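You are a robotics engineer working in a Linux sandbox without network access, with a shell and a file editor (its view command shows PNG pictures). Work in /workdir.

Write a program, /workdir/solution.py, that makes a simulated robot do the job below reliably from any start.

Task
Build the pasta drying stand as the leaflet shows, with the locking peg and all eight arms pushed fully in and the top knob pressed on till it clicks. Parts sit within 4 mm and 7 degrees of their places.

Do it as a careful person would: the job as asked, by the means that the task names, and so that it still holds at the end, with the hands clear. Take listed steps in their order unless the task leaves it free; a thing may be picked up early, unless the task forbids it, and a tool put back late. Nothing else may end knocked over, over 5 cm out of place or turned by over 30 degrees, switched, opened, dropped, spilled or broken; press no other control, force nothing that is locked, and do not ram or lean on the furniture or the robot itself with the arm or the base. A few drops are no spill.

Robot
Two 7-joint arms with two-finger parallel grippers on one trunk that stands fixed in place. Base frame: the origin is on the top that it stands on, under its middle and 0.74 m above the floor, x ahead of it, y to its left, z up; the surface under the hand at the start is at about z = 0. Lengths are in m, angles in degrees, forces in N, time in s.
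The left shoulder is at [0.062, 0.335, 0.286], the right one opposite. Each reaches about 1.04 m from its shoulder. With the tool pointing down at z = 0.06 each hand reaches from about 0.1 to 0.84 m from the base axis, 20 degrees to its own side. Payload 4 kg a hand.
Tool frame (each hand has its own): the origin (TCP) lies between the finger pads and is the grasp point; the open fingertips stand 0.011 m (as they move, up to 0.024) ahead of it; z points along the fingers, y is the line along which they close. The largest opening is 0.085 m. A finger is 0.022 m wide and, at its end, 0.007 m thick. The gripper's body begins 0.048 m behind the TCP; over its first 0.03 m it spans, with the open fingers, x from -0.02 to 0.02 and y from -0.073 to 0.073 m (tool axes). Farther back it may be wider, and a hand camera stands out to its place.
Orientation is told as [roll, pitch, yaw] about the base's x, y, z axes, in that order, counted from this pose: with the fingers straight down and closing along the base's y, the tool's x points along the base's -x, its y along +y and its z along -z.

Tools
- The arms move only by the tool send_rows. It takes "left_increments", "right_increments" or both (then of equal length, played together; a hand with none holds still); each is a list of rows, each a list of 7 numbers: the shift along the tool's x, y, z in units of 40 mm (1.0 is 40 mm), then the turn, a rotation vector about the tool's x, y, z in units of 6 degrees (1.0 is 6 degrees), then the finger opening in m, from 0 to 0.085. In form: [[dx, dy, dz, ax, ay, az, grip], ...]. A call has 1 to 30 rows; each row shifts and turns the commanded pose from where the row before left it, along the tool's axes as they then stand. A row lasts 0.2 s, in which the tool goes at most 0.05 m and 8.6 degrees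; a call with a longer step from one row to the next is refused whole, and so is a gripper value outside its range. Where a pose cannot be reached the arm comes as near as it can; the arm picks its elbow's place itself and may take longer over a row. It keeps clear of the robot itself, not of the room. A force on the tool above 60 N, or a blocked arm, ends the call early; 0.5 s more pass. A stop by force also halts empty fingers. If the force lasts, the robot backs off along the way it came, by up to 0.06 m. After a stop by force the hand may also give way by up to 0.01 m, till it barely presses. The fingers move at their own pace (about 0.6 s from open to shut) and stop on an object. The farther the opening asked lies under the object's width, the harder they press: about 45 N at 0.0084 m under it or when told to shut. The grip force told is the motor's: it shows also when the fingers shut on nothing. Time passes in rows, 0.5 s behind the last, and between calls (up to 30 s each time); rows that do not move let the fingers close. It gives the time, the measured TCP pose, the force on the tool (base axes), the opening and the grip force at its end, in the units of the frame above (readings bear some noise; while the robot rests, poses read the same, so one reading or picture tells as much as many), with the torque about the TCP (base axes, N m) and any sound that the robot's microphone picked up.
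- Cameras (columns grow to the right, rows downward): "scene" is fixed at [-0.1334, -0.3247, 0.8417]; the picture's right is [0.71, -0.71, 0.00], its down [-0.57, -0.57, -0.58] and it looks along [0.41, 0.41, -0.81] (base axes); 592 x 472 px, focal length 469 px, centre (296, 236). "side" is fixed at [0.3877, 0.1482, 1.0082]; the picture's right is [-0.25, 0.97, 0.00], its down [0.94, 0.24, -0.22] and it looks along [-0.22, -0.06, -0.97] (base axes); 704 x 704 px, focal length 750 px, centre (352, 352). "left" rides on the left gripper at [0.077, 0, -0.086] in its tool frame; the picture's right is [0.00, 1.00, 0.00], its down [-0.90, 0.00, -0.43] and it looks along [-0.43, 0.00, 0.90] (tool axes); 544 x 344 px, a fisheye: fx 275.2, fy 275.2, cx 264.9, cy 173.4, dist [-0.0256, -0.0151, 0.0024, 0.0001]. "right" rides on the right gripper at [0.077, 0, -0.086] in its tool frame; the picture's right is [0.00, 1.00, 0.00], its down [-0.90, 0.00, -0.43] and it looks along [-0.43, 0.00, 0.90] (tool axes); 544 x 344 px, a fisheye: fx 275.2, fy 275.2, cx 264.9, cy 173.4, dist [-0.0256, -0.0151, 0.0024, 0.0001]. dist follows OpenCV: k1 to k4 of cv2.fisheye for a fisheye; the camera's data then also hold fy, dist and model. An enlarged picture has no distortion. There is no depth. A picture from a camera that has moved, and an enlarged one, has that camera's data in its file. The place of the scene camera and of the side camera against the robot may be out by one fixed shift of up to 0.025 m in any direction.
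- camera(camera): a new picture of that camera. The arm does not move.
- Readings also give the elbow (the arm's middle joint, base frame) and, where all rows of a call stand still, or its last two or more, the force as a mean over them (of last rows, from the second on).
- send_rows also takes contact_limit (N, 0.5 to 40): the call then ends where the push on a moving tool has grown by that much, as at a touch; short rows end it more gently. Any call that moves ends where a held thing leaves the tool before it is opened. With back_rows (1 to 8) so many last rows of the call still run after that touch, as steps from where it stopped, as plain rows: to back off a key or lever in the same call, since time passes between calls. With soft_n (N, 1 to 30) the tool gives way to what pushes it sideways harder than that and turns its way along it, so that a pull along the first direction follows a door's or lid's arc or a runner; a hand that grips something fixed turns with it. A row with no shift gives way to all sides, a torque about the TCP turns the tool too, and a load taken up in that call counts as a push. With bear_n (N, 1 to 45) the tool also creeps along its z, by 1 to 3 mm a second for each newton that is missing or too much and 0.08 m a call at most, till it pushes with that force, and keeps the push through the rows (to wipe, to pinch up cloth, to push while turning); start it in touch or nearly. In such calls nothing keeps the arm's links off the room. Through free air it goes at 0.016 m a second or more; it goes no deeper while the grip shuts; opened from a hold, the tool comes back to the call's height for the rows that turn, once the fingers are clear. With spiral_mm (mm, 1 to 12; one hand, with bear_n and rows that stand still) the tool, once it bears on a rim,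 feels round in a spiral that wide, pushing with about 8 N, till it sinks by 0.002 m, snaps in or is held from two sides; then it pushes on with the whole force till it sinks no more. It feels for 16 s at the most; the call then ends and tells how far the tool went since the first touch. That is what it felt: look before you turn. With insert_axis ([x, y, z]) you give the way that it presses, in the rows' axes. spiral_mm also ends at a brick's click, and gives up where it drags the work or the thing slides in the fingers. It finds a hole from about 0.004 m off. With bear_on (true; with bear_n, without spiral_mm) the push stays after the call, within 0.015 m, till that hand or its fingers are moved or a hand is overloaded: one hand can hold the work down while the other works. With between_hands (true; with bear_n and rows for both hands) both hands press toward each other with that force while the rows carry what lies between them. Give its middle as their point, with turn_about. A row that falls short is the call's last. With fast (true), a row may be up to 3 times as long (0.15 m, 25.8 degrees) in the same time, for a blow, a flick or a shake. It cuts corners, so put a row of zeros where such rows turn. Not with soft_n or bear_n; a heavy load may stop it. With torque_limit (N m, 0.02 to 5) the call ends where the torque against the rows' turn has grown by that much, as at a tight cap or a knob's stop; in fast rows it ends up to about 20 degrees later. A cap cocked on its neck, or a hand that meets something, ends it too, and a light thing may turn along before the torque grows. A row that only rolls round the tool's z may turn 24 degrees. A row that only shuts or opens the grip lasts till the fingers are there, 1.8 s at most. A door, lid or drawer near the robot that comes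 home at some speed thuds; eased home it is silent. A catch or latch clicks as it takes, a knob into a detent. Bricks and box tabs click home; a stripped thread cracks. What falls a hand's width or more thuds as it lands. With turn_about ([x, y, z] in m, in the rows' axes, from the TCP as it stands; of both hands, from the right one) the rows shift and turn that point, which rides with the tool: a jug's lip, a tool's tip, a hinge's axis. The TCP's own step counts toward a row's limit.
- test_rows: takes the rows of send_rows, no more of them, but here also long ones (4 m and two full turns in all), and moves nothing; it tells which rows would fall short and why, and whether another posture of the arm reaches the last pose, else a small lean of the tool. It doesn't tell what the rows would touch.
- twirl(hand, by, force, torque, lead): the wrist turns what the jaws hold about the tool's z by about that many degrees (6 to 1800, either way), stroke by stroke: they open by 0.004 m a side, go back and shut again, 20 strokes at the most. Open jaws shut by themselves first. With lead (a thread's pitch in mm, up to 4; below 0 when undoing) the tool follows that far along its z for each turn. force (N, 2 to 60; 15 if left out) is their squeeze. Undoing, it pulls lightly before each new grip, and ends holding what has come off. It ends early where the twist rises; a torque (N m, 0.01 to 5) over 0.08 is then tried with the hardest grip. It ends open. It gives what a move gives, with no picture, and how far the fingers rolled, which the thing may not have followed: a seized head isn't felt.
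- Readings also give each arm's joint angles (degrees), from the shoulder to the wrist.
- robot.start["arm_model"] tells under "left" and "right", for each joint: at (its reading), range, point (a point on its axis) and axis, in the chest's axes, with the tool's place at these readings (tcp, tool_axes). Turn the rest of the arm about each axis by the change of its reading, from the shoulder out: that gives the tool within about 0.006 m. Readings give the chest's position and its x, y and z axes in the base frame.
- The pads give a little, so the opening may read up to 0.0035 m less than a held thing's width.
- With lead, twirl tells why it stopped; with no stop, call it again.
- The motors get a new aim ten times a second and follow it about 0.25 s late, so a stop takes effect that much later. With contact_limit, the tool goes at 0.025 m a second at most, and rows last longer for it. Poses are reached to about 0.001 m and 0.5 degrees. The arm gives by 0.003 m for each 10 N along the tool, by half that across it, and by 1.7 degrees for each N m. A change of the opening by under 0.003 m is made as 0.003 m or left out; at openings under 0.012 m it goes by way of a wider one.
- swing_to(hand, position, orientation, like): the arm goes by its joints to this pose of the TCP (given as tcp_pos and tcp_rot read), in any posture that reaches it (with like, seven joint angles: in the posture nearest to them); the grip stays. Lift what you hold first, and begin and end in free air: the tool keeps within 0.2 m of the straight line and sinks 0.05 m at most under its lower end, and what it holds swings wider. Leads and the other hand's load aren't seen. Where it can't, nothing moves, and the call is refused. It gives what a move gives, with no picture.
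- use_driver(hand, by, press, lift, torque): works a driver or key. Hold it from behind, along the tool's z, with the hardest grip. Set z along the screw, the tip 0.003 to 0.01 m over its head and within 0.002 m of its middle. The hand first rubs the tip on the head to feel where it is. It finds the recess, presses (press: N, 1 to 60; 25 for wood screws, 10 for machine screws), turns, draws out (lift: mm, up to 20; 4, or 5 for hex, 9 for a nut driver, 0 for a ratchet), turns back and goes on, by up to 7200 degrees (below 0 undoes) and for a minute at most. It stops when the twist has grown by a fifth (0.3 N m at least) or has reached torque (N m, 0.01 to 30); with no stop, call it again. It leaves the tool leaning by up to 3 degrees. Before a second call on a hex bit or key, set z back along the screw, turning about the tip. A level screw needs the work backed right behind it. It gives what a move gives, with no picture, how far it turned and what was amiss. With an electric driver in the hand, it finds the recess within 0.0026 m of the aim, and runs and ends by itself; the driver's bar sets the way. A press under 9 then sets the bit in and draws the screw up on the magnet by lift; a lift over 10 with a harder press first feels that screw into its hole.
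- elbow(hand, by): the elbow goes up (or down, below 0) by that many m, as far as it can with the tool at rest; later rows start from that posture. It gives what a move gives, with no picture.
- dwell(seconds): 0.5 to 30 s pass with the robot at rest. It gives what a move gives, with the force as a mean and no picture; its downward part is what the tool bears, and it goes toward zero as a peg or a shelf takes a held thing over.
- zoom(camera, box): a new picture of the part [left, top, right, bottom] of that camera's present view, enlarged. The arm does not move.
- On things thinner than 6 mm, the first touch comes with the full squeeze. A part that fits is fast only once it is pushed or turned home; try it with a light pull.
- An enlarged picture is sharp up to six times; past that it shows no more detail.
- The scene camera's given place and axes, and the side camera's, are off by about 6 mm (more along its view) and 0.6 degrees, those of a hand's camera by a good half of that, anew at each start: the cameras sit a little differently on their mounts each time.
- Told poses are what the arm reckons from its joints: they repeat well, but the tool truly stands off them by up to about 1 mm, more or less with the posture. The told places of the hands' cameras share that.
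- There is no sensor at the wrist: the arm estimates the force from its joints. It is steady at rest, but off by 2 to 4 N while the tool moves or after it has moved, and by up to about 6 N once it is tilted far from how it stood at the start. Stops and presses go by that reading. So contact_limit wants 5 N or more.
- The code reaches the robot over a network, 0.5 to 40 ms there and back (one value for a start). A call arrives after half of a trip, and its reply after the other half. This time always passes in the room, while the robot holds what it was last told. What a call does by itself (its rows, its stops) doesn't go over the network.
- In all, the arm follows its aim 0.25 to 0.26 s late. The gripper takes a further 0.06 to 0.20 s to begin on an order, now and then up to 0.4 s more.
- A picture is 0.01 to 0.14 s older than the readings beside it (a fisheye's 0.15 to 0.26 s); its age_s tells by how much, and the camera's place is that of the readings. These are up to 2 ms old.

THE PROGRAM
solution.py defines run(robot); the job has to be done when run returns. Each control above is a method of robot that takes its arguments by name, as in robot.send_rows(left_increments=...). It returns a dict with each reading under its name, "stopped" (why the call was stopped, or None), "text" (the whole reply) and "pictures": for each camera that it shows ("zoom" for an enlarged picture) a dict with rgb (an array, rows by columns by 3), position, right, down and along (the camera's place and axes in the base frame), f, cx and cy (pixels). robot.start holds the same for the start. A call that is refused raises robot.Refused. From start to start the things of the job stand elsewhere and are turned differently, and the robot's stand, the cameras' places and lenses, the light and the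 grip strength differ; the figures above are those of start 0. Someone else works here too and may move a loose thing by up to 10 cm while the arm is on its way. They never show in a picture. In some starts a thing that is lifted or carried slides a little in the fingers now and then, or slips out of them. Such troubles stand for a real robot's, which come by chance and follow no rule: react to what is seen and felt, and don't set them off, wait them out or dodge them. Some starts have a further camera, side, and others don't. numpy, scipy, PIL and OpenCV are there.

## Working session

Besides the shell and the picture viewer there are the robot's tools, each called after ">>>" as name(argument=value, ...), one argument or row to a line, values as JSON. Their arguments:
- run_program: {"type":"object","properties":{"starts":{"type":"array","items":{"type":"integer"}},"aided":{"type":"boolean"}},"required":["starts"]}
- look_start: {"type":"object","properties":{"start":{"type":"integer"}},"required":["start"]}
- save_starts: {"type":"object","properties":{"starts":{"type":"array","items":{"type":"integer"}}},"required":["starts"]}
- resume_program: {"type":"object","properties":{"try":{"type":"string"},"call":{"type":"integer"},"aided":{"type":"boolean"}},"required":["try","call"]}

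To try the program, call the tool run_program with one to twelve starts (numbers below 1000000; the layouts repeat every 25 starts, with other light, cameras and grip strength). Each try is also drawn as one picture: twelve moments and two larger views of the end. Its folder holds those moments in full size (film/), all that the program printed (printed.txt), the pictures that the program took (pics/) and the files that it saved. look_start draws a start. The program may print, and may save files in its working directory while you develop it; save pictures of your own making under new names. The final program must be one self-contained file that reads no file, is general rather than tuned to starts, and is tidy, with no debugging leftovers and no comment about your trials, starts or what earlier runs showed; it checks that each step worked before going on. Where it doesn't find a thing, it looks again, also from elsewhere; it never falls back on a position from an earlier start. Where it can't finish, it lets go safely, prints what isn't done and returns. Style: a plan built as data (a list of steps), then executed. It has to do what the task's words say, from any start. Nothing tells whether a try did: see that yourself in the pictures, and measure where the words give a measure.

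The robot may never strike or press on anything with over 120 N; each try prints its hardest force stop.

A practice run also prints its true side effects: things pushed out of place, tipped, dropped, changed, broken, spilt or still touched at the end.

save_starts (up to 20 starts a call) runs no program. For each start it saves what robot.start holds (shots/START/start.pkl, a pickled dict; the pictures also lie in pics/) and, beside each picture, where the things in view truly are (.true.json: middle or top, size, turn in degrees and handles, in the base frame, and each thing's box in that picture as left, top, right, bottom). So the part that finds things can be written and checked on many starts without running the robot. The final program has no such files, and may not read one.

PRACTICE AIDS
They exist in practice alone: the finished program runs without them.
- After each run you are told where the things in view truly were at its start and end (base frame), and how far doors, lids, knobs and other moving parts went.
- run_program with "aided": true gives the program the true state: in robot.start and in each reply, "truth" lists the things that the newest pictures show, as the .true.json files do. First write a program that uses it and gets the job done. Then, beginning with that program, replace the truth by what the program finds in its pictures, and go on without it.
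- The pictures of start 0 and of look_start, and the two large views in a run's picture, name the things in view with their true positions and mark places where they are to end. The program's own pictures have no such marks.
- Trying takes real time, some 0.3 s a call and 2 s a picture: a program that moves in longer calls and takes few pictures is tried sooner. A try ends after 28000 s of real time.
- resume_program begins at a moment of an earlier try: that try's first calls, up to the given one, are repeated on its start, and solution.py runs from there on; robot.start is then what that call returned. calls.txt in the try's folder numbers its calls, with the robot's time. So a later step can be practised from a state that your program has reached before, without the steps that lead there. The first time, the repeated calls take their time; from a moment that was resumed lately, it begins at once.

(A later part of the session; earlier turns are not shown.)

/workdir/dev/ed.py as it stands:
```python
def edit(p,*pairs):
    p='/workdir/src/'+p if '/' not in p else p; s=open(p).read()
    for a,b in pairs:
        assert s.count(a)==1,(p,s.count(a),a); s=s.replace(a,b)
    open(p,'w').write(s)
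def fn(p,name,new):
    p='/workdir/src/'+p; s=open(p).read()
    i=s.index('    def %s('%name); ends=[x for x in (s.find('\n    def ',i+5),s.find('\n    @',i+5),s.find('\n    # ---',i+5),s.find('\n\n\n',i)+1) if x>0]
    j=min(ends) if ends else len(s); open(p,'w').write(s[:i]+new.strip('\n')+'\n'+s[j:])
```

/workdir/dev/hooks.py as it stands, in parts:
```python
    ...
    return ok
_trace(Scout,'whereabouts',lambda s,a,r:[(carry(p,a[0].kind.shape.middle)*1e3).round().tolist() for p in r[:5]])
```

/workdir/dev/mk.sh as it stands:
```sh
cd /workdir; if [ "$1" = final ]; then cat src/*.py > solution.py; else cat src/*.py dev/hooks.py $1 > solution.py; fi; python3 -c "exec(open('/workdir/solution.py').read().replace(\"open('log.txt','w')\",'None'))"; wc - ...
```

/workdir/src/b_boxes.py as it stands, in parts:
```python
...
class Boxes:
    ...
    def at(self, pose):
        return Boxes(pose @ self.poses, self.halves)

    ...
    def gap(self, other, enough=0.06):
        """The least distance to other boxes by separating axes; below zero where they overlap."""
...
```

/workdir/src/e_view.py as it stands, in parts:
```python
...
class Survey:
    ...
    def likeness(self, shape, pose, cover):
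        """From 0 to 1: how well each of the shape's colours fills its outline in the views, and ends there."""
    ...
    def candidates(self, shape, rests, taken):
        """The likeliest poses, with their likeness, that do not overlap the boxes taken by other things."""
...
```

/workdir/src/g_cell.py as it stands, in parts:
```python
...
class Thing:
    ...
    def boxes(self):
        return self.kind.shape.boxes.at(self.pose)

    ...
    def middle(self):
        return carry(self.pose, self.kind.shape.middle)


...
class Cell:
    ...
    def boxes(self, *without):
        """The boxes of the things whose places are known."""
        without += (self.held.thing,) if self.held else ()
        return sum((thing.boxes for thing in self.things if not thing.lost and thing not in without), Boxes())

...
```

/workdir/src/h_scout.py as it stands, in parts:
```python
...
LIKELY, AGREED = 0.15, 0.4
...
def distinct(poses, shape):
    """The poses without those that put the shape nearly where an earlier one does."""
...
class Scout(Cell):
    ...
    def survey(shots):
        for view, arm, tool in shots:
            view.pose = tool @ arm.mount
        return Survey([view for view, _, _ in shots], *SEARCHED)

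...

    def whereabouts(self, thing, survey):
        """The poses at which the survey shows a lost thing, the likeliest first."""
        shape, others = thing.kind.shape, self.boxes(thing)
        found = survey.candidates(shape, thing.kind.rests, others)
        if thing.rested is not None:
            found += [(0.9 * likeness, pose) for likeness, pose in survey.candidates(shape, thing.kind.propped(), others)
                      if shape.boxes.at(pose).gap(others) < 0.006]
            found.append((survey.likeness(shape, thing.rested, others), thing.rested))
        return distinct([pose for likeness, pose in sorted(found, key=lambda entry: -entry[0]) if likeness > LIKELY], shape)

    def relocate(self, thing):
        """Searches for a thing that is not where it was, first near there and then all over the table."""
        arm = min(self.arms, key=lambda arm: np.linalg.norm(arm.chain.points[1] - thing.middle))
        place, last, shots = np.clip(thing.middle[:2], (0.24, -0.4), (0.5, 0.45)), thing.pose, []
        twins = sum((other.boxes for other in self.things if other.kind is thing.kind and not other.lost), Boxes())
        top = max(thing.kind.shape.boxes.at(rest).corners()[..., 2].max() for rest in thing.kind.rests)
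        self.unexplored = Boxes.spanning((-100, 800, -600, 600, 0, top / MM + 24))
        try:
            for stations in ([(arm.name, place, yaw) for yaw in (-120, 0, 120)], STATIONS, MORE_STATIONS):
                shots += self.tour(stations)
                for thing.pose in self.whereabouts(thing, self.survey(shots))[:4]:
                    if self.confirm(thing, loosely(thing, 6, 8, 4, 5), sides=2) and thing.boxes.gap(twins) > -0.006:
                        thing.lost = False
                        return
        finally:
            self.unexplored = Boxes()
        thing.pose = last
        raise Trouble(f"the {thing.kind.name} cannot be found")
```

```bash
cd /workdir && cat src/j_build.py
```

```text
# ---------------------------------------------------------------- taking parts and putting them down

TOUCH = 8.0


class Handler(Planner):
    """Takes things up and sets them down."""

    def fetch(self, step):
        """Takes up a part for the step, by way of a better spot on the table if need be."""
        for _ in range(4):
            thing, choice, stopover = self.plan(step)
            if not choice.grasp:
                self.rake(thing)
                continue
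            self.pick_up(thing, choice)
            if stopover is None:
                return
            self.set_down(stopover)
        raise Trouble(f"the {step.kind.name} cannot be taken the right way")

    def make_room(self, step):
        """Moves the step's part aside now if the growing stand would put it out of reach."""
        thing, choice, stopover = self.plan(step)
        if stopover is not None:
            self.pick_up(thing, choice)
            self.set_down(stopover)

    def rake(self, thing):
        """Pushes a thing that the fingers cannot get round toward a more open place."""
        for arm, tool, stroke in itertools.islice(self.ways_to_rake(thing), 12):
            with contextlib.suppress(Trouble):
                self.prepare(arm, 0.0)
                self.travel(arm, backed(tool))
                break
        else:
            raise Trouble(f"there is no way to get at the {thing.kind.name}")
        thing.lost, thing.rested = True, thing.pose
        self.push(arm, tool)
        self.push(arm, frame(stroke) @ arm.pose)
        self.move(arm, straight(arm.pose, backed(arm.pose), 0.01))
        self.relocate(thing)

    def push(self, arm, goal):
        """Goes gently toward the goal, till it is reached or something stops the tool."""
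        self.move(arm, straight(arm.pose, goal, 0.002) + [goal], contact_limit=TOUCH)

    def pick_up(self, thing, choice):
        arm = choice.grasp.arm
        self.take(thing, choice.grasp, choice.tool)
        lift = shift(z=LIFT if thing.boxes.at(shift(z=LIFT)).gap(self.boxes()) > 0 else 2 * LIFT)
        self.move(arm, straight(arm.pose, lift @ arm.pose, 0.005))

    def take(self, thing, grasp, tool):
        """Closes the fingers on a thing, after a last look from just before it."""
        arm, grip = grasp.arm, grasp.grip
        self.tried.append(grasp)
        thing.rested = thing.pose
        self.prepare(arm, grip.opening)
        self.travel(arm, backed(tool))
        if not self.refine(thing, self.close_up(arm, thing), loosely(thing, 3, 4, 0.4)):
            thing.lost = True
            raise Trouble(f"the {thing.kind.name} is not where it was")
        thing.pose = nearest_alike(thing.kind, thing.pose, tool @ grasp.hold)
        tool = self.off_the_table(thing.pose @ inverse(grasp.hold), grip)
        self.steer(arm, backed(tool), backed(tool, 0.035), stages=1)
        self.move(arm, straight(arm.pose, tool, 0.005) + [tool], contact_limit=TOUCH + 4)
        if apart(arm.pose, tool)[0] < 0.004:
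            self.open(arm, 0.0)
        if abs(arm.read("opening") / MM - grip.width + 0.5) > 3.5:
            thing.lost = True
            self.draw_back(arm, grip)
            raise Trouble(f"the fingers missed the {thing.kind.name}")
        hold = inverse(arm.pose) @ thing.pose
        self.held = Grasp(arm, thing, grip, frame(hold[:3, 3] * (1, 0, 1), grasp.hold[:3, :3]))

    @staticmethod
    def off_the_table(tool, grip):
        lowest = min(jaws(opening).at(tool).lowest() for opening in (grip.width * MM, grip.opening))
        return shift(z=max(0, 0.0012 - lowest)) @ tool

    def inspect_hold(self):
        """Measures how the part now lies in the fingers, in which it may have slid and turned."""
        arm, thing = self.held.arm, self.held.thing
        views = self.close_up(arm, thing)
        for end in (2 * thing.kind.shape.middle, (0, 0, 0)):
            views += self.zoom(arm, carry(thing.pose, end), 0.02 if thing.kind.round else 0.03)
        pads = arm.pose @ shift(z=self.held.grip.back * MM)
        priors = [spread((slide, 0.6, slide), (0.5, 1.3 * slide, 0.7), thing.pose, pads) for slide in (1, 3, 8)]
        if not self.refine(thing, views, *priors):
            raise Trouble(f"the {thing.kind.name} is not seen in the fingers")
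        self.held.hold = inverse(arm.pose) @ thing.pose

    def set_down(self, pose):
        """Leaves the held thing at rest at a pose."""
        arm, thing = self.held.arm, self.held.thing
        way = self.working_at(Place(thing.kind, shift(z=LET_GO) @ pose, self.boxes()), self.held)
        if not way.grasp:
            raise Trouble(f"the {thing.kind.name} cannot be set down")
        self.travel(arm, shift(z=LIFT) @ way.tool)
        with contextlib.suppress(Trouble):
            self.inspect_hold()
        pose = nearest_alike(thing.kind, pose, thing.pose)
        tool = self.off_the_table(pose @ inverse(self.held.hold), self.held.grip)
        self.move(arm, straight(arm.pose, shift(z=0.02) @ tool, 0.01))
        self.move(arm, straight(arm.pose, tool, 0.003) + [tool], contact_limit=TOUCH)
        thing.pose = pose
        self.release()

    def put_aside(self):
        """Sets the held thing down wherever that goes best."""
        thing, around = self.held.thing, self.boxes()
        ways = [(self.working_at(Place(thing.kind, shift(z=LET_GO) @ pose, around), self.held).cost, pose)
                for pose in self.spots(thing, around)]
        if not ways:
            raise Trouble(f"there is no free spot for the {thing.kind.name}")
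        self.set_down(min(ways, key=lambda way: way[0])[1])

    def release(self):
        arm, grip, self.held = self.held.arm, self.held.grip, None
        self.draw_back(arm, grip)

    def draw_back(self, arm, grip):
        self.open(arm, grip.opening)
        self.move(arm, straight(arm.pose, backed(arm.pose), 0.01))


# ---------------------------------------------------------------- fitting

ENTRY, HOME, OVERSHOOT, DROOP = 0.007, 0.0015, 0.002, 2.2
NUDGES = [(0, 0), (0, 0), (-1.5, 0), (1.5, 0), (0, 1.5), (0, -1.5)]
CLICK_FORCES = (15, 25, 35, 45)


class Builder(Handler):
    """Fits the parts and checks that they are home."""

    def settle(self):
        """Puts the stand's parts back on the heights that their fits give them."""
        base = self.stand["base"]
        self.shift_stand(levelled(base.pose) @ inverse(base.pose))
        for thing in self.stand.values():
            if thing.step and not thing.kind.round:
                seat = self.seat(thing.step)
                thing.pose = seat @ levelled(inverse(seat) @ thing.pose)

    def shift_stand(self, motion):
        for thing in self.stand.values():
            thing.pose = motion @ thing.pose

    def mouth(self, step):
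        return carry(self.seat(step), (0, 0, step.depth * MM))

    def sight(self, arm, step):
        """Measures the stand, and then the step's host, from where the arm is; tells whether it saw the stand."""
        self.settle()
        parts = [thing for thing in self.stand.values() if not thing.kind.round]
        whole = Thing(Kind("stand", together(parts)), parts[0].pose)
        pose, _, support = measure(self.close_up(arm, whole), whole.kind.shape, whole.pose, loosely(whole, 3, 2),
                                   self.cover(*parts))
        if support > AGREED:
            self.shift_stand(pose @ inverse(whole.pose))
            host = self.stand[step.host]
            if step.name not in self.stand or step.level:
                self.refine(host, self.zoom(arm, self.mouth(step), 0.06 if step.level else 0.04), loosely(host, 1, 1))
        return support > AGREED

    def find_stand(self):
        """Follows the stand to where it has been moved."""
        parts = list(self.stand.values())
        whole, before = Thing(Kind("stand", together(parts)), parts[0].pose), parts[0].pose
        for thing in parts:
            self.things.remove(thing)
        try:
            self.relocate(whole)
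            self.shift_stand(whole.pose @ inverse(before))
        finally:
            self.things = parts + self.things

    def aim(self, step, out, nudge=(0, 0)):
        """The tool's pose with the held part a distance out of its seat."""
        seat = self.seat(step) @ shift(nudge[0] * MM, nudge[1] * MM, out)
        return nearest_alike(step.kind, seat, self.held.thing.pose) @ inverse(self.held.hold)

    def offset(self, step, thing):
        """Where the part's end is, from its seat; the last figure tells how far it stands out."""
        return carry(inverse(self.seat(step)), nearest_alike(step.kind, thing.pose, self.seat(step))[:3, 3])

    def bring(self, step):
        """Carries the held part near to its place, and measures that place on the way."""
        arm = self.held.arm
        for _ in range(3):
            tool = self.working_at(self.place_of(step), self.held).tool
            if tool is None:
                raise Trouble(f"the {step.kind.name} cannot be fitted as it is held")
            self.approach(self.stand[step.host], self.mouth(step), [tool], all_round(0, 25), arm=arm)
            if self.sight(arm, step):
                return self.travel(arm, backed(self.aim(step, step.depth * MM + HOVER), 0.025))
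            self.find_stand()
        raise Trouble("the stand is not seen from the loaded hand")

    def line_up(self, step, nudge):
        """Sets the held part's end just before its place; a rod's hole is seen once more between the fingers."""
        arm, host, depth = self.held.arm, self.stand[step.host], step.depth * MM
        self.inspect_hold()
        self.steer(arm, arm.pose, self.aim(step, depth + HOVER), stages=2)
        if step.level:
            prior = spread((1, 1, 0.4), 0.2, host.pose, self.seat(step) @ shift(z=depth))
            self.refine(host, self.zoom(arm, self.mouth(step), 0.02), prior)
        self.steer(arm, self.aim(step, depth + HOVER, nudge), self.aim(step, depth + 0.002, nudge), stages=2)

    def sunk(self, step):
        """How deep the held part is in its place.

        The stand gives way to a rod, so there the camera has to tell: the mouth is the darkest spot along it.
        """
        arm, pose = self.held.arm, self.held.thing.pose
        depth = step.depth * MM - self.offset(step, self.held.thing)[2]
        for view in self.zoom(arm, self.mouth(step), 0.025) if step.level else []:
            axis, lengths = pose[:3, 2], depth + np.arange(0.004, -0.011, -0.00025)
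            ridge = pose[:3, 3] + 0.0045 * unit(np.cross(axis, np.cross(view.eye - pose[:3, 3], axis)))
            brightness = view.tones_at(ridge + np.outer(lengths, axis))[:, 2]
            dark = lengths[brightness < brightness.min() + 0.2]
            depth = min(depth, (dark[0] if step.kind is ARM else dark[-1]) + 0.0012)
        return depth

    def insert(self, step):
        """Gets the held part's end into its place, and tries again after a new look where it does not go in."""
        arm, depth = self.held.arm, step.depth * MM
        for nudge in NUDGES:
            self.bring(step)
            self.line_up(step, nudge)
            self.push(arm, self.aim(step, depth - ENTRY, nudge))
            if self.sunk(step) > 0.7 * ENTRY:
                return
            self.move(arm, straight(arm.pose, self.aim(step, depth + HOVER, nudge), 0.002))
        raise Trouble(f"the {step.kind.name} does not go in")

    def drive_home(self, step):
        """Pushes the held part all the way in and lets go, but never while that tips the stand.

        A rod also takes its host back to the middle of its play.
        """
        arm, thing, host = self.held.arm, self.held.thing, self.stand[step.host]
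        if step.level:
            host.pose = host.pose @ turn("z", wrap(heading(self.stand["base"].pose) - heading(host.pose), 45))
        self.readings.pop("heard", None)
        self.push(arm, self.aim(step, -OVERSHOOT))
        out = step.depth * MM - self.sunk(step) if step.kind is ARM else self.offset(step, thing)[2]
        if step.kind is ARM and out > 0.003:
            self.move(arm, straight(arm.pose, self.aim(step, out - OVERSHOOT), 0.001))
        self.note_fitted(step, thing, out)
        self.release()

    def note_fitted(self, step, thing, out):
        self.stand[step.name], thing.step, thing.lost = thing, step, False
        thing.pose = self.seat(step) @ shift(z=max(0, out))

    def unfit(self, step):
        self.stand.pop(step.name).step = None

    def look_over(self, step, arm=None):
        """How far the fitted part stands out of its seat, as seen by the given arm or from beside the part."""
        thing = self.stand[step.name]
        out, outward = self.offset(step, thing)[2], heading(self.seat(step) @ turn("y", 90))
        for yaws in (None, (90, -90), (45, -45, 0))[arm is None:]:
            if yaws:
                focus = carry(thing.pose, thing.kind.shape.middle * 1.4)
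                arm = self.approach(thing, focus, [pointing_down((0, 0, 0), outward + yaw) for yaw in yaws])
            if self.sight(arm, step):
                mouth = self.seat(step) @ up(step.depth / 2)
                thing.pose = mouth @ turn("y", DROOP * step.level) @ up(-step.depth / 2)
                prior = spread((0.5, 0.5, 6), 1.5, thing.pose, mouth) if step.level else spread((1, 1, 1.5), 1)
                as_left = [thing.pose @ shift(z=out)] * int(out > HOME)
                if self.refine(thing, self.close_up(arm, thing), prior, or_at=as_left):
                    return self.offset(step, thing)[2]
        self.unfit(step)
        thing.lost = True
        raise Trouble(f"the {step.name} is not in its place")

    @property
    def clicked(self):
        return any(sound in self.readings.get("heard", "") for sound in ("snap", "click"))

    def run_up(self, step):
        """From where the fingers start to press a part, as a shift; they come from below to lift a drooping rod."""
        distance = max(0, self.offset(step, self.stand[step.name])[2]) + 0.005
        return shift(z=-min(0.008, 0.7 * distance) * step.level) @ frame(self.seat(step)[:3, 2] * distance)

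    def way_to_press(self, step):
        thing, grip = self.stand[step.name], step.kind.shove
        place = Place(step.kind, self.seat(step), self.boxes(thing), self.run_up(step))
        return min(self.working_at(place, Grasp(arm, thing, grip, hold))
                   for arm in self.arms for hold, _ in grip.holds())

    def press(self, step):
        """Pushes a fitted part home with the shut fingers on its outer end."""
        way = self.way_to_press(step)
        if not way.grasp:
            raise Trouble(f"the fingers cannot get at the end of the {step.name}")
        arm, ready = way.grasp.arm, self.run_up(step) @ way.tool
        self.prepare(arm, 0.0)
        self.travel(arm, backed(ready, 0.03))
        self.steer(arm, backed(ready, 0.03), ready, stages=2)
        self.push(arm, frame(self.seat(step)[:3, 2] * -OVERSHOOT) @ way.tool)
        for force in CLICK_FORCES if step.clicks else ():
            if not self.clicked:
                self.move(arm, [arm.pose] * 10, bear_n=force)
        self.stand[step.name].pose = self.seat(step)
        self.move(arm, straight(arm.pose, ready, 0.002) + straight(ready, backed(ready), 0.01))

    def mount(self, step):
        """Fetches a part and puts it in; gives the arm that did. One that slips at its place may have dropped in."""
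        self.fetch(step)
        arm, thing = self.held.arm, self.held.thing
        try:
            self.insert(step)
            self.drive_home(step)
        except Slip:
            *aside, out = self.offset(step, thing)
            if np.hypot(*aside) < 0.005 and (out < step.depth * MM or not step.level):
                self.note_fitted(step, thing, out * step.level)
            raise
        return arm

    def fit(self, step):
        """Brings a step about, from whatever state an earlier attempt has left."""
        out = self.look_over(step, None if step.name in self.stand else self.mount(step))
        for _ in range(2):
            if (step.clicks and not self.clicked) or (step.level and out > HOME and self.way_to_press(step).grasp):
                self.press(step)
                out = self.look_over(step)
        if out > 2 * HOME and not step.kind.shove:
            self.unfit(step)
        if out > 2 * HOME or (step.clicks and not self.clicked):
            raise Trouble(f"the {step.name} is not fully home")

    def park(self):
        for arm in sorted(self.arms, key=lambda arm: arm.parked):
            self.go(arm, PARKED[arm.name])
            self.open(arm, WIDE)

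    def lower_and_let_go(self):
        """Lowers what is held, right where it is, till it touches something."""
        if self.held:
            arm, drop = self.held.arm, self.held.thing.boxes.lowest()
            self.push(arm, shift(z=-drop) @ arm.pose)
            self.release()

    def withdraw(self):
        """Leaves the work as it is, with the hands empty and clear of it."""
        for action in (lambda: self.held and self.put_aside(), self.lower_and_let_go, self.park, self.rise):
            with contextlib.suppress(Trouble, Slip, self.robot.Refused):
                if not all(arm.parked for arm in self.arms):
                    action()


# ---------------------------------------------------------------- the job

ATTEMPTS = 6
PLAN = [
    ("raise the hands", Builder.rise),
    ("find the base", Builder.find_base),
    *((f"calibrate the {name} camera", Builder.calibrate, name) for name in HANDS),
    ("find the parts", Builder.find_parts),
    *((f"keep the {name} within reach", Builder.make_room, STEPS[name])
      for name in ("top knob", "upper hub", "short post", "lower hub")),
    *((f"fit the {step.name}", Builder.fit, step) for step in STEPS.values()),
    *((f"check the {step.name}", Builder.fit, step) for step in STEPS.values() if step.level),
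    ("take the hands away", Builder.park)]


def carry_out(builder, task, action, *arguments):
    """Tries a task till it is done, setting right between the attempts what went wrong; tells whether it is."""
    builder.tried = []
    for _ in range(ATTEMPTS):
        try:
            if builder.held:
                builder.put_aside()
            for thing in builder.things:
                if thing.lost:
                    builder.relocate(thing)
            action(builder, *arguments)
            return True
        except (Trouble, Slip, builder.robot.Refused) as trouble:
            print(f"{task}: {trouble}")
    return False


def run(robot):
    builder = Builder(robot)
    for done, task in enumerate(PLAN):
        if not carry_out(builder, *task):
            builder.withdraw()
            print("not done: " + "; ".join(name for name, *_ in PLAN[done:]))
            return
    print("the stand is built")
```

```bash
cd /workdir && cat /tmp/drop.py; grep -E "DROP|TRUTH|TROUBLE|REFUSED|SKIPPED|whereabouts|relocate|rake|set_down" runs/025_start6/log.txt | cut -c1-220 | head -40; ls dev; cat dev/ed.py
```

```text
_S['pdrop']=lambda t:0.35 if ' arm' in t else 0.45
[21 52s] DROPS {'fit the wand': (1, 0.36), 'fit the tall post': (1, 0.84), 'fit the lower arm 1': (3, 0.93), 'fit the short post': (3, 0.53), 'fit the upper hub': (2, 0.76), 'fit the upper arm 3': (2, 0.97), 'fit the upp
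[100 234s] set_down ('', '') cpu 0.4
[107 249s] DROP fit the wand (1, 0.36) noodle wand [443. 244.  78.]
[110 253s]   TRUTH [([0.443, 0.243, 0.062], -70.0, 0, [0.006, 0.118])]
[111 254s] TROUBLE the noodle wand slipped out of the fingers
[120 280s] whereabouts [[662.0, 490.0, 6.0]] cpu 5.1
[140 325s] whereabouts [] cpu 9.9
[154 366s] whereabouts [[441.0, 242.0, 62.0]] cpu 13.8
[161 401s] relocate ('', '') cpu 32.0
[195 466s] DROP fit the tall post (1, 0.84) tall post [387. 157. 114.]
[198 469s]   TRUTH [([0.387, 0.157, 0.087], -75.0, 0, [0.0, 0.173])]
[215 489s] TROUBLE the tall post is not fully home
[217 494s] TROUBLE the tall post is not where it was
[228 522s] whereabouts [[254.0, 168.0, 128.0], [240.0, -73.0, 43.0], [240.0, -73.0, 43.0], [205.0, -148.0, 43.0], [205.0, -148.0, 43.0]] cpu 31.1
[257 615s] whereabouts [[254.0, 168.0, 128.0], [184.0, -162.0, 43.0], [184.0, -162.0, 43.0], [141.0, -23.0, 43.0], [141.0, -23.0, 43.0]] cpu 53.4
[291 724s] whereabouts [[254.0, 168.0, 128.0], [214.0, -139.0, 43.0], [214.0, -139.0, 43.0], [250.0, -106.0, 43.0], [250.0, -106.0, 43.0]] cpu 70.0
[305 794s] TROUBLE the tall post cannot be found
[314 818s] whereabouts [[254.0, 168.0, 128.0], [205.0, -148.0, 43.0], [205.0, -148.0, 43.0], [247.0, -104.0, 43.0], [247.0, -104.0, 43.0]] cpu 30.2
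[342 913s] whereabouts [[254.0, 168.0, 128.0], [156.0, 2.0, 43.0], [156.0, 2.0, 43.0], [205.0, -148.0, 43.0], [205.0, -148.0, 43.0]] cpu 44.2
[373 1021s] whereabouts [[254.0, 168.0, 128.0], [153.0, -44.0, 43.0], [153.0, -44.0, 43.0], [228.0, -46.0, 43.0], [228.0, -46.0, 43.0]] cpu 60.8
[386 1084s] TROUBLE the tall post cannot be found
[396 1108s] whereabouts [[254.0, 168.0, 128.0], [205.0, -148.0, 43.0], [205.0, -148.0, 43.0], [193.0, -121.0, 43.0], [193.0, -121.0, 43.0]] cpu 28.2
[424 1204s] whereabouts [[254.0, 168.0, 128.0], [203.0, -151.0, 43.0], [203.0, -151.0, 43.0], [156.0, 2.0, 43.0], [156.0, 2.0, 43.0]] cpu 45.4
[455 1309s] whereabouts [[254.0, 168.0, 128.0], [153.0, -44.0, 43.0], [153.0, -44.0, 43.0], [228.0, -46.0, 43.0], [228.0, -46.0, 43.0]] cpu 59.3
[468 1372s] TROUBLE the tall post cannot be found
[477 1397s] whereabouts [[254.0, 168.0, 128.0], [205.0, -148.0, 43.0], [205.0, -148.0, 43.0], [230.0, -99.0, 43.0], [230.0, -99.0, 43.0]] cpu 28.4
[505 1492s] whereabouts [[254.0, 168.0, 128.0], [205.0, -148.0, 43.0], [205.0, -148.0, 43.0], [144.0, -21.0, 43.0], [144.0, -21.0, 43.0]] cpu 43.6
[537 1607s] whereabouts [[254.0, 168.0, 128.0], [153.0, -44.0, 43.0], [153.0, -44.0, 43.0], [228.0, -46.0, 43.0], [228.0, -46.0, 43.0]] cpu 55.5
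[550 1671s] TROUBLE the tall post cannot be found
b_shapes_old.py
base.py
col.py
col2.py
collect.py
ed.py
fit0.py
grid.py
hooks.py
lg.sh
lib.py
m.py
mini.py
mini2.py
mk.sh
pic.py
replay.py
res.py
sh.py
show.py
st.py
t_c8.py
t_cal.py
t_fall.py
t_plan.py
t_plan2.py
t_r.py
t_search.py
t_why.py
t_why2.py
tr.py
xhead.py
def edit(p,*pairs):
    p='/workdir/src/'+p if '/' not in p else p; s=open(p).read()
    for a,b in pairs:
        assert s.count(a)==1,(p,s.count(a),a); s=s.replace(a,b)
    open(p,'w').write(s)
def fn(p,name,new):
    p='/workdir/src/'+p; s=open(p).read()
    i=s.index('    def %s('%name); ends=[x for x in (s.find('\n    def ',i+5),s.find('\n    @',i+5),s.find('\n    # ---',i+5),s.find('\n\n\n',i)+1) if x>0]
    j=min(ends) if ends else len(s); open(p,'w').write(s[:i]+new.strip('\n')+'\n'+s[j:])
```

```bash
cd /workdir/dev && cat > /tmp/e.py <<'E'
from ed import *
fn('h_scout.py','whereabouts','''
    def whereabouts(self, thing, survey):
        """The poses at which the survey shows a lost thing, the likeliest first; it may have dropped back, too."""
        shape, others = thing.kind.shape, self.boxes(thing)
        found = survey.candidates(shape, thing.kind.rests, others)
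        if thing.rested is not None:
            propped = survey.candidates(shape, thing.kind.propped(), others)
            found += [(0.9 * likeness, pose) for likeness, pose in propped if shape.boxes.at(pose).gap(others) < 0.006]
            found.append((LIKELY + survey.likeness(shape, thing.rested, others), thing.rested))
        return [pose for likeness, pose in sorted(found, key=lambda entry: -entry[0]) if likeness > LIKELY]
''')
edit('h_scout.py',
('''        place, last, shots = np.clip(thing.middle[:2], (0.24, -0.4), (0.5, 0.45)), thing.pose, []
''','''        place, last, shots, seen = np.clip(thing.middle[:2], (0.24, -0.4), (0.5, 0.45)), thing.pose, [], []
'''),
('''                for thing.pose in self.whereabouts(thing, self.survey(shots))[:4]:
''','''                poses = seen + self.whereabouts(thing, self.survey(shots))
                for thing.pose in distinct(poses, thing.kind.shape)[len(seen):][:4]:
                    seen.append(thing.pose)
'''))
edit('/workdir/dev/hooks.py',("for p in r[:5]])","for p in distinct(r,a[0].kind.shape)[:5]])"))
E
python3 /tmp/e.py 2>&1 || PYTHONPATH=. python3 /tmp/e.py; cd ..; sh dev/mk.sh /tmp/drop.py
```

```text
Traceback (most recent call last):
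  File "/tmp/e.py", line 1, in <module>
    from ed import *
ModuleNotFoundError: No module named 'ed'
2074 solution.py
```

>>> run_program(
  starts=[6,9],
  aided=true,
)

```text
start 6: the program ran to its end; ended at 1090 s after 481 calls; force stops 0; side effects: none; picture: runs/026_start6/film.png
truly, at the start (base frame, m): marble base middle [0.254, 0.168, 0.034], turned -89.0 degrees; tall post middle [0.386, 0.157, 0.087], turned -74.0 degrees; locking peg middle [0.251, -0.237, 0.021], turned -157.0 degrees; square hub middle [0.158, 0.296, 0.014], turned -86.0 degrees; drying arm middle [0.15, -0.002, 0.021], turned -157.0 degrees; drying arm middle [0.162, -0.032, 0.021], turned -157.0 degrees; drying arm middle [0.175, -0.061, 0.021], turned -157.0 degrees; drying arm middle [0.187, -0.091, 0.021], turned -157.0 degrees; square hub middle [0.253, 0.44, 0.014], turned -97.0 degrees; drying arm middle [0.2, -0.12, 0.021], turned -157.0 degrees; drying arm middle [0.212, -0.15, 0.021], turned -157.0 degrees; drying arm middle [0.224, -0.179, 0.021], turned -157.0 degrees; drying arm middle [0.237, -0.209, 0.021], turned -157.0 degrees; short post middle [0.359, 0.283, 0.043], turned -116.0 degrees; noodle wand middle [0.442, 0.242, 0.062], turned -67.0 degrees; top knob middle [0.286, 0.316, 0.014], turned -64.0 degrees
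truly, at the end (base frame, m): marble base middle [0.254, 0.168, 0.034], turned -89.0 degrees; tall post middle [0.254, 0.169, 0.111], turned 91.0 degrees; locking peg middle [0.254, 0.121, 0.05], turned -91.0 degrees; square hub middle [0.255, 0.169, 0.163], turned 1.0 degrees; drying arm middle [0.256, 0.25, 0.16], turned 89.0 degrees; drying arm middle [0.173, 0.168, 0.16], turned -179.0 degrees; drying arm middle [0.178, -0.056, 0.023], turned -167.0 degrees; drying arm middle [0.256, 0.088, 0.16], turned -90.0 degrees; square hub middle [0.253, 0.44, 0.014], turned -97.0 degrees; drying arm middle [0.336, 0.17, 0.161], turned 1.0 degrees; drying arm middle [0.212, -0.149, 0.021], turned -157.0 degrees; drying arm middle [0.224, -0.179, 0.021], turned -157.0 degrees; drying arm middle [0.237, -0.208, 0.021], turned -157.0 degrees; short post middle [0.231, 0.27, 0.023], turned -45.0 degrees; noodle wand middle [0.214, 0.22, 0.08], turned 0.0 degrees; top knob middle [0.286, 0.316, 0.014], turned -64.0 degrees
fit the tall post: the tall post slipped out of the fingers
fit the lower hub: the hub slipped out of the fingers
fit the lower hub: the hub slipped out of the fingers
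fit the lower arm 1: the drying arm slipped out of the fingers
fit the lower arm 2: the drying arm slipped out of the fingers
fit the short post: the short post slipped out of the fingers
fit the short post: there is no way to get at the short post
fit the short post: there is no way to get at the short post
fit the short post: there is no way to get at the short post
fit the short post: there is no way to get at the short post
fit the short post: there is no way to get at the short post
not done: fit the short post; fit the upper hub; fit the upper arm 1; fit the upper arm 2;
calls 481 real 1466 cpu 209

start 9: the program ran to its end; ended at 2660 s after 862 calls; force stops 0; side effects: none; picture: runs/026_start9/film.png
truly, at the start (base frame, m): marble base middle [0.275, 0.093, 0.034], turned -88.0 degrees; tall post middle [0.399, 0.244, 0.087], turned -86.0 degrees; locking peg middle [0.341, -0.413, 0.021], turned -154.0 degrees; square hub middle [0.189, 0.222, 0.014], turned -83.0 degrees; drying arm middle [0.224, -0.185, 0.021], turned -154.0 degrees; drying arm middle [0.239, -0.214, 0.021], turned -154.0 degrees; drying arm middle [0.253, -0.243, 0.021], turned -154.0 degrees; drying arm middle [0.267, -0.271, 0.021], turned -154.0 degrees; square hub middle [0.24, 0.363, 0.014], turned -66.0 degrees; drying arm middle [0.281, -0.3, 0.021], turned -154.0 degrees; drying arm middle [0.296, -0.329, 0.021], turned -154.0 degrees; drying arm middle [0.31, -0.357, 0.021], turned -154.0 degrees; drying arm middle [0.324, -0.386, 0.021], turned -154.0 degrees; short post middle [0.374, 0.352, 0.043], turned -112.0 degrees; noodle wand middle [0.441, 0.324, 0.062], turned -106.0 degrees; top knob middle [0.391, 0.189, 0.014], turned -60.0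 degrees
truly, at the end (base frame, m): marble base middle [0.275, 0.093, 0.034], turned -88.0 degrees; tall post middle [0.275, 0.094, 0.111], turned -88.0 degrees; locking peg middle [0.277, 0.046, 0.05], turned -88.0 degrees; square hub middle [0.182, 0.213, 0.014], turned -81.0 degrees; drying arm middle [0.224, -0.185, 0.021], turned -154.0 degrees; drying arm middle [0.239, -0.214, 0.021], turned -154.0 degrees; drying arm middle [0.253, -0.243, 0.021], turned -154.0 degrees; drying arm middle [0.267, -0.271, 0.021], turned -154.0 degrees; square hub middle [0.237, 0.264, 0.014], turned -40.0 degrees; drying arm middle [0.281, -0.3, 0.021], turned -154.0 degrees; drying arm middle [0.296, -0.329, 0.021], turned -154.0 degrees; drying arm middle [0.31, -0.357, 0.021], turned -154.0 degrees; drying arm middle [0.324, -0.386, 0.021], turned -154.0 degrees; short post middle [0.374, 0.352, 0.043], turned -112.0 degrees; noodle wand middle [0.056, 0.015, 0.007], turned -176.0 degrees; top knob middle [0.391, 0.189, 0.014], turned -60.0 degrees
fit the wand: the noodle wand slipped out of the fingers
fit the wand: the noodle wand cannot be found
fit the wand: the noodle wand cannot be found
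fit the wand: the noodle wand cannot be found
fit the wand: the noodle wand cannot be found
fit the wand: the noodle wand cannot be found
DEV SKIP fit the wand
fit the lower hub: the hub slipped out of the fingers
fit the lower hub: the hub cannot be found
fit the lower hub: the hub cannot be found
fit the lower hub: the hub cannot be found
fit the lower hub: the hub cannot be found
fit the lower hub: the hub cannot be found
not done: fit the lower hub; fit the lower arm 1; fit the lower arm 2; fit the lower arm 3
calls 862 real 3234 cpu 635
```

```bash
cd /workdir; for r in 026_start6 026_start9; do echo == $r; grep -E "DROP|TRUTH|TROUBLE|REFUSED|SKIPPED|whereabouts|relocate|rake|set_down" runs/$r/log.txt | cut -c1-200 | head -48; done
```

```text
== 026_start6
[22 59s] DROPS {'fit the tall post': (2, 0.02), 'fit the lower hub': (1, 0.98), 'fit the lower arm 1': (2, 0.56), 'fit the lower arm 2': (1, 0.24), 'fit the short post': (2, 0.22), 'fit the upper hub'
[100 268s] set_down ('', '') cpu 0.6
[132 321s] DROP fit the tall post (2, 0.02) tall post [382. 156. 125.]
[135 325s]   TRUTH [([0.371, 0.157, 0.087], -59.0, 0, [0.0, 0.173])]
[135 325s] TROUBLE the tall post slipped out of the fingers
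[144 350s] whereabouts [[370.0, 158.0, 86.0], [366.0, 163.0, 88.0], [371.0, 158.0, 88.0], [367.0, 168.0, 88.0], [385.0, 157.0, 86.0]] cpu 26.5
[150 389s] relocate ('', '') cpu 28.1
[217 507s] DROP fit the lower hub (1, 0.98) hub [320. -11.  45.]
[220 511s]   TRUTH [([0.319, -0.015, 0.014], -2.0, 0, [0.0, 0.028])]
[220 511s] TROUBLE the hub slipped out of the fingers
[229 532s] whereabouts [[318.0, -15.0, 14.0], [320.0, -12.0, 14.0], [305.0, -15.0, 29.0], [318.0, -30.0, 29.0], [318.0, -2.0, 29.0]] cpu 8.5
[233 551s] relocate ('', '') cpu 10.0
[244 585s] TROUBLE the hub slipped out of the fingers
[256 620s] whereabouts [[319.0, -14.0, 14.0], [318.0, -15.0, 14.0], [305.0, -15.0, 29.0], [318.0, -30.0, 29.0], [258.0, -202.0, 38.0]] cpu 9.4
[260 641s] relocate ('', '') cpu 11.1
[297 709s] DROP fit the lower arm 1 (2, 0.56) drying arm [263.  20. 189.]
[300 712s]   TRUTH [([0.178, -0.055, 0.023], -169.0, 10, [0.008, 0.038]), ([0.258, 0.03, 0.006], -125.0, 149, [-0.005, 0.018])]
[300 712s] TROUBLE the drying arm slipped out of the fingers
[309 736s] whereabouts [[258.0, 30.0, 6.0], [257.0, 29.0, 25.0], [152.0, 0.0, 30.0], [178.0, -52.0, 30.0], [238.0, -202.0, 30.0]] cpu 9.0
[313 753s] relocate ('', '') cpu 10.8
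[347 800s] DROP fit the lower arm 2 (1, 0.24) drying arm [ 199. -120.   30.]
[350 803s]   TRUTH [([0.178, -0.055, 0.023], -169.0, 10, [0.008, 0.038]), ([0.199, -0.119, 0.021], -157.0, 0, [0.013, 0.028])]
[350 803s] TROUBLE the drying arm slipped out of the fingers
[361 835s] whereabouts [[200.0, -120.0, 20.0], [225.0, -177.0, 30.0], [162.0, -32.0, 30.0], [178.0, -55.0, 30.0], [212.0, -147.0, 30.0]] cpu 8.6
[365 853s] relocate ('', '') cpu 10.6
[459 990s] DROP fit the short post (2, 0.22) short post [359. 283. 198.]
[462 994s]   TRUTH [([0.231, 0.27, 0.023], -45.0, 81, [0.0, 0.047])]
[462 994s] TROUBLE the short post slipped out of the fingers
[473 1022s] whereabouts [[230.0, 270.0, 28.0], [254.0, 292.0, 46.0], [255.0, 289.0, 46.0], [248.0, 290.0, 43.0], [258.0, 298.0, 67.0]] cpu 16.0
[478 1051s] relocate ('', '') cpu 17.9
[478 1051s] TROUBLE there is no way to get at the short post
[478 1051s] TROUBLE there is no way to get at the short post
[478 1051s] TROUBLE there is no way to get at the short post
[478 1051s] TROUBLE there is no way to get at the short post
[478 1051s] TROUBLE there is no way to get at the short post
== 026_start9
[21 55s] DROPS {'fit the wand': (3, 0.97), 'fit the lower hub': (2, 0.35), 'fit the lower arm 2': (2, 0.7), 'fit the lower arm 3': (3, 0.18), 'fit the short post': (3, 0.88), 'fit the upper hub': (2, 
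[89 250s] DROP fit the wand (3, 0.97) noodle wand [238. 137. 143.]
[92 254s]   TRUTH [([0.056, 0.015, 0.007], -176.0, 88, [-0.005, 0.018])]
[92 254s] TROUBLE the noodle wand slipped out of the fingers
[103 279s] whereabouts [[57.0, 13.0, 6.0], [8.0, -7.0, 6.0], [441.0, 324.0, 62.0]] cpu 7.9
[130 367s] whereabouts [[55.0, 13.0, 6.0], [441.0, 324.0, 62.0], [52.0, -12.0, 6.0]] cpu 10.0
[154 454s] whereabouts [[57.0, 13.0, 6.0], [52.0, -12.0, 6.0], [441.0, 324.0, 62.0], [20.0, -22.0, 6.0], [10.0, -15.0, 6.0]] cpu 20.1
[156 478s] TROUBLE the noodle wand cannot be found
[168 514s] whereabouts [[55.0, 13.0, 6.0], [441.0, 324.0, 62.0]] cpu 5.9
[187 565s] whereabouts [[55.0, 13.0, 6.0], [441.0, 324.0, 62.0], [52.0, -12.0, 6.0]] cpu 11.9
[213 655s] whereabouts [[55.0, 13.0, 6.0], [441.0, 324.0, 62.0], [52.0, -12.0, 6.0]] cpu 19.4
[213 655s] TROUBLE the noodle wand cannot be found
[221 698s] whereabouts [[55.0, 13.0, 6.0], [55.0, -12.0, 6.0], [441.0, 324.0, 62.0]] cpu 7.3
[250 787s] whereabouts [[55.0, 13.0, 6.0], [52.0, -12.0, 6.0], [441.0, 324.0, 62.0]] cpu 13.3
[267 837s] whereabouts [[55.0, 13.0, 6.0], [52.0, -12.0, 6.0], [441.0, 324.0, 62.0], [10.0, -15.0, 6.0]] cpu 19.7
[269 860s] TROUBLE the noodle wand cannot be found
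[281 892s] whereabouts [[57.0, 13.0, 6.0], [10.0, -17.0, 6.0], [441.0, 324.0, 62.0]] cpu 7.7
[310 982s] whereabouts [[57.0, 13.0, 6.0], [441.0, 324.0, 62.0], [10.0, -17.0, 6.0]] cpu 13.8
[326 1031s] whereabouts [[57.0, 13.0, 6.0], [52.0, -12.0, 6.0], [441.0, 324.0, 62.0], [5.0, -37.0, 6.0], [10.0, -15.0, 6.0]] cpu 19.7
[334 1075s] TROUBLE the noodle wand cannot be found
[344 1104s] whereabouts [[55.0, 13.0, 6.0], [10.0, -17.0, 6.0], [22.0, -22.0, 6.0], [52.0, -12.0, 6.0], [441.0, 324.0, 62.0]] cpu 7.6
[370 1190s] whereabouts [[55.0, 13.0, 6.0], [441.0, 324.0, 62.0], [52.0, -12.0, 6.0]] cpu 15.3
[388 1245s] whereabouts [[55.0, 13.0, 6.0], [52.0, -12.0, 6.0], [441.0, 324.0, 62.0]] cpu 18.8
[388 1245s] TROUBLE the noodle wand cannot be found
[388 1245s] SKIPPED fit the wand
[452 1367s] DROP fit the lower hub (2, 0.35) hub [243. 281. 144.]
[455 1371s]   TRUTH [([0.182, 0.213, 0.014], -81.0, 0, [0.0, 0.028]), ([0.237, 0.264, 0.014], -40.0, 0, [0.0, 0.028])]
[455 1371s] TROUBLE the hub slipped out of the fingers
[466 1400s] whereabouts [[238.0, 263.0, 38.0], [182.0, 213.0, 38.0], [245.0, 273.0, 29.0], [244.0, 258.0, 32.0], [170.0, 213.0, 53.0]] cpu 8.5
[499 1484s] whereabouts [[238.0, 263.0, 38.0], [182.0, 213.0, 38.0], [240.0, 259.0, 32.0], [243.0, 270.0, 29.0], [240.0, 259.0, 32.0]] cpu 18.9
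[528 1576s] whereabouts [[238.0, 263.0, 38.0], [182.0, 213.0, 38.0], [243.0, 273.0, 29.0], [245.0, 255.0, 29.0], [240.0, 259.0, 32.0]] cpu 29.3
[541 1647s] TROUBLE the hub cannot be found
[549 1666s] whereabouts [[238.0, 263.0, 38.0], [182.0, 215.0, 38.0], [245.0, 275.0, 29.0], [244.0, 258.0, 32.0], [244.0, 258.0, 32.0]] cpu 8.5
[579 1746s] whereabouts [[238.0, 263.0, 38.0], [182.0, 213.0, 38.0], [243.0, 273.0, 29.0], [240.0, 259.0, 32.0], [240.0, 259.0, 32.0]] cpu 13.5
[609 1826s] whereabouts [[238.0, 263.0, 38.0], [182.0, 213.0, 38.0], [245.0, 255.0, 29.0], [240.0, 259.0, 32.0], [240.0, 259.0, 32.0]] cpu 29.8
[623 1896s] TROUBLE the hub cannot be found
[631 1918s] whereabouts [[238.0, 263.0, 38.0], [182.0, 215.0, 38.0], [245.0, 275.0, 29.0], [244.0, 258.0, 32.0], [244.0, 258.0, 32.0]] cpu 7.5
[661 1997s] whereabouts [[238.0, 263.0, 38.0], [182.0, 213.0, 38.0], [243.0, 273.0, 29.0], [240.0, 259.0, 32.0], [240.0, 259.0, 32.0]] cpu 19.8
[689 2085s] whereabouts [[238.0, 263.0, 38.0], [182.0, 213.0, 38.0], [240.0, 259.0, 32.0], [240.0, 259.0, 32.0], [243.0, 273.0, 29.0]] cpu 31.4
[699 2145s] TROUBLE the hub cannot be found
[710 2174s] whereabouts [[238.0, 263.0, 38.0], [182.0, 215.0, 38.0], [245.0, 275.0, 29.0], [244.0, 258.0, 32.0], [244.0, 258.0, 32.0]] cpu 8.4
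[744 2268s] whereabouts [[238.0, 263.0, 38.0], [182.0, 215.0, 38.0], [243.0, 273.0, 29.0], [240.0, 259.0, 32.0], [240.0, 259.0, 32.0]] cpu 20.0
[771 2355s] whereabouts [[238.0, 263.0, 38.0], [182.0, 213.0, 38.0], [245.0, 255.0, 29.0], [243.0, 273.0, 29.0], [240.0, 259.0, 32.0]] cpu 32.9
[780 2403s] TROUBLE the hub cannot be found
[788 2422s] whereabouts [[235.0, 263.0, 38.0], [182.0, 215.0, 38.0], [245.0, 275.0, 29.0], [244.0, 258.0, 32.0], [244.0, 258.0, 32.0]] cpu 9.6
[819 2505s] whereabouts [[238.0, 263.0, 38.0], [182.0, 213.0, 38.0], [243.0, 273.0, 29.0], [240.0, 259.0, 32.0], [240.0, 259.0, 32.0]] cpu 18.6
[846 2586s] whereabouts [[238.0, 263.0, 38.0], [182.0, 213.0, 38.0], [240.0, 259.0, 32.0], [240.0, 259.0, 32.0], [243.0, 273.0, 29.0]] cpu 30.1
[859 2652s] TROUBLE the hub cannot be found
```

View /workdir/runs/026_start6/film.png

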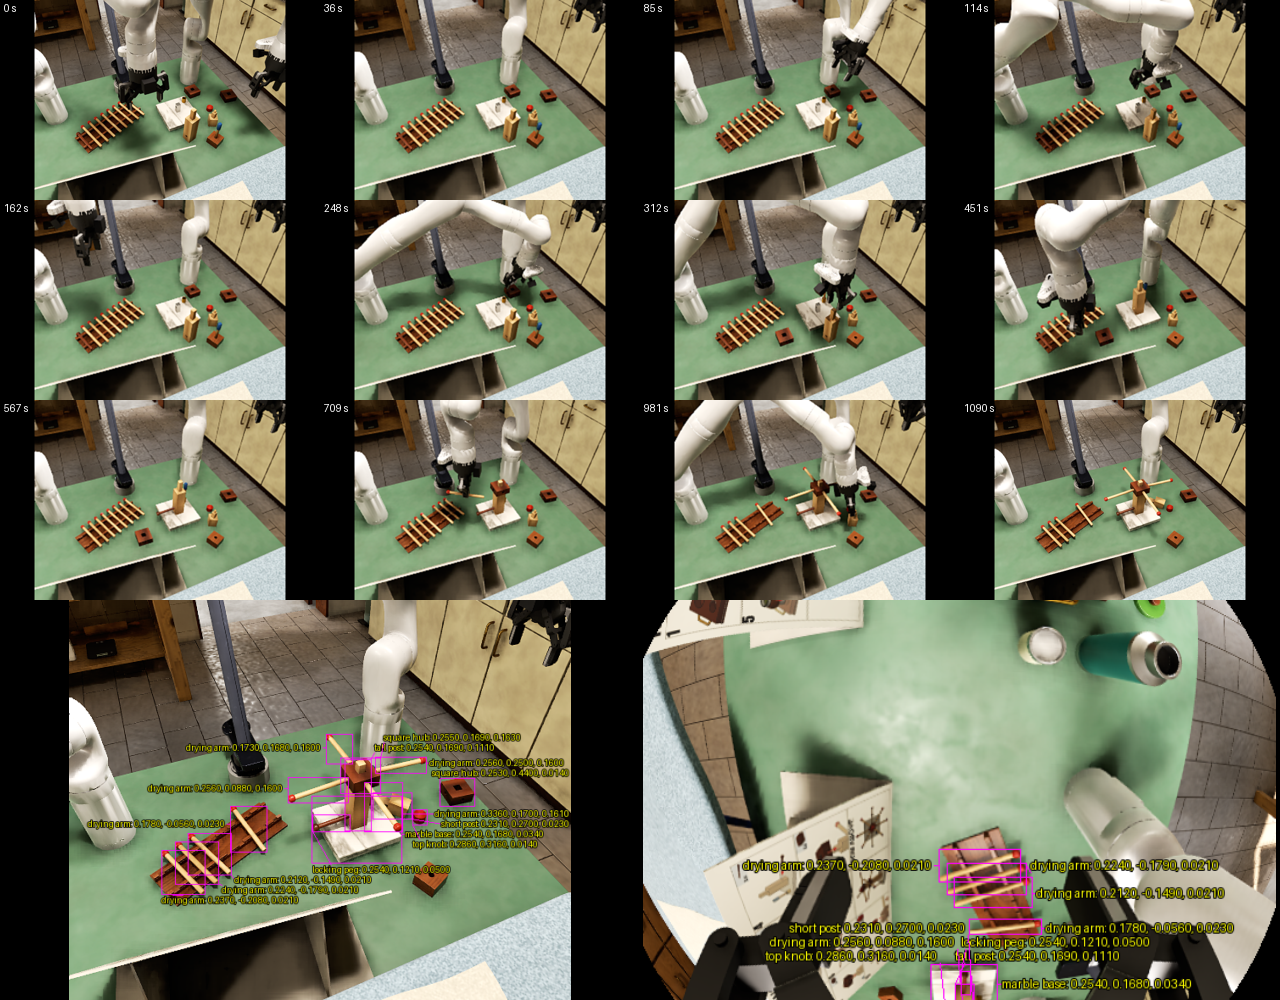

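```bash
cd /workdir && for r in runs/0*; do [ -f $r/log.txt ] || continue; n=$(grep -c "===== fit" $r/log.txt); [ $n -gt 2 ] && echo "$r fits $n drops $(grep -c ' DROP ' $r/log.txt) slips $(grep -c 'TROUBLE.*slipped' $r/log.txt) moved $(grep -c 'TROUBLE.*not where' $r/log.txt) other $(grep TROUBLE $r/log.txt | grep -vc 'slipped\|not where')"; done; sed -n '/^\[233 /,/^\[246 /p' runs/026_start6/log.txt | cut -c1-260
```

```text
runs/020_start7 fits 13 drops 0 slips 0 moved 0 other 2
runs/020_start8 fits 5 drops 0 slips 0 moved 0 other 6
runs/021_start7 fits 15 drops 0 slips 1 moved 0 other 10
runs/021_start8 fits 15 drops 0 slips 0 moved 0 other 2
runs/022_start0 fits 15 drops 0 slips 0 moved 0 other 8
runs/022_start10 fits 4 drops 0 slips 1 moved 0 other 0
runs/022_start2 fits 3 drops 0 slips 0 moved 0 other 6
runs/023_start1 fits 15 drops 0 slips 0 moved 0 other 2
runs/023_start10 fits 15 drops 0 slips 0 moved 0 other 0
runs/023_start2 fits 15 drops 0 slips 0 moved 0 other 1
runs/023_start3 fits 15 drops 0 slips 0 moved 0 other 0
runs/024_start4 fits 15 drops 3 slips 3 moved 1 other 5
runs/024_start5 fits 15 drops 8 slips 6 moved 2 other 12
runs/026_start6 fits 9 drops 5 slips 6 moved 0 other 5
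runs/026_start9 fits 4 drops 2 slips 2 moved 0 other 10
[233 551s]   measure hub 2 sup 0.69 d [-1.2 -0.6  0.8] [-0.3  0.1 -2.5] sd [0.3 0.3 0.3] err [-0.3  0.5  0.8] tilt 0
[233 551s] relocate ('', '') cpu 10.0
[233 551s] plan ('lower hub', array([319., -14.,  14.]), ('left', 'grip', 0, 'tilt 0', 'cost 0.9'), None) cpu 1.3
[236 567s]     swing_to right {} [0.2802, -0.4503, 0.3599] F [1.5, -2.3, 0.6] op 0.0851 
[240 578s]   measure hub 1 sup 0.65 d [1.1 0.2 0.3] [-0.1  0.2  0.3] sd [0.4 0.4 0.3] err [-1.5  0.4  0.3] tilt 0
[242 581s]     send_rows left {'contact_limit': 12.0} [0.3174, -0.0145, 0.0285] F [-1.4, 0.5, 1.4] op 0.0784 
[244 585s]     send_rows left {} [0.3176, -0.0145, 0.0613] F [-0.9, 0.4, 2.1] op 0.0 stopped in row 7 (left hand): the held thing left the tool; the commanded pose is now the measured one
[244 585s] TROUBLE the hub slipped out of the fingers
[246 591s]     swing_to left {} [0.3174, -0.0147, 0.3601] F [-0.9, 0.8, 0.7] op 0.0 
```

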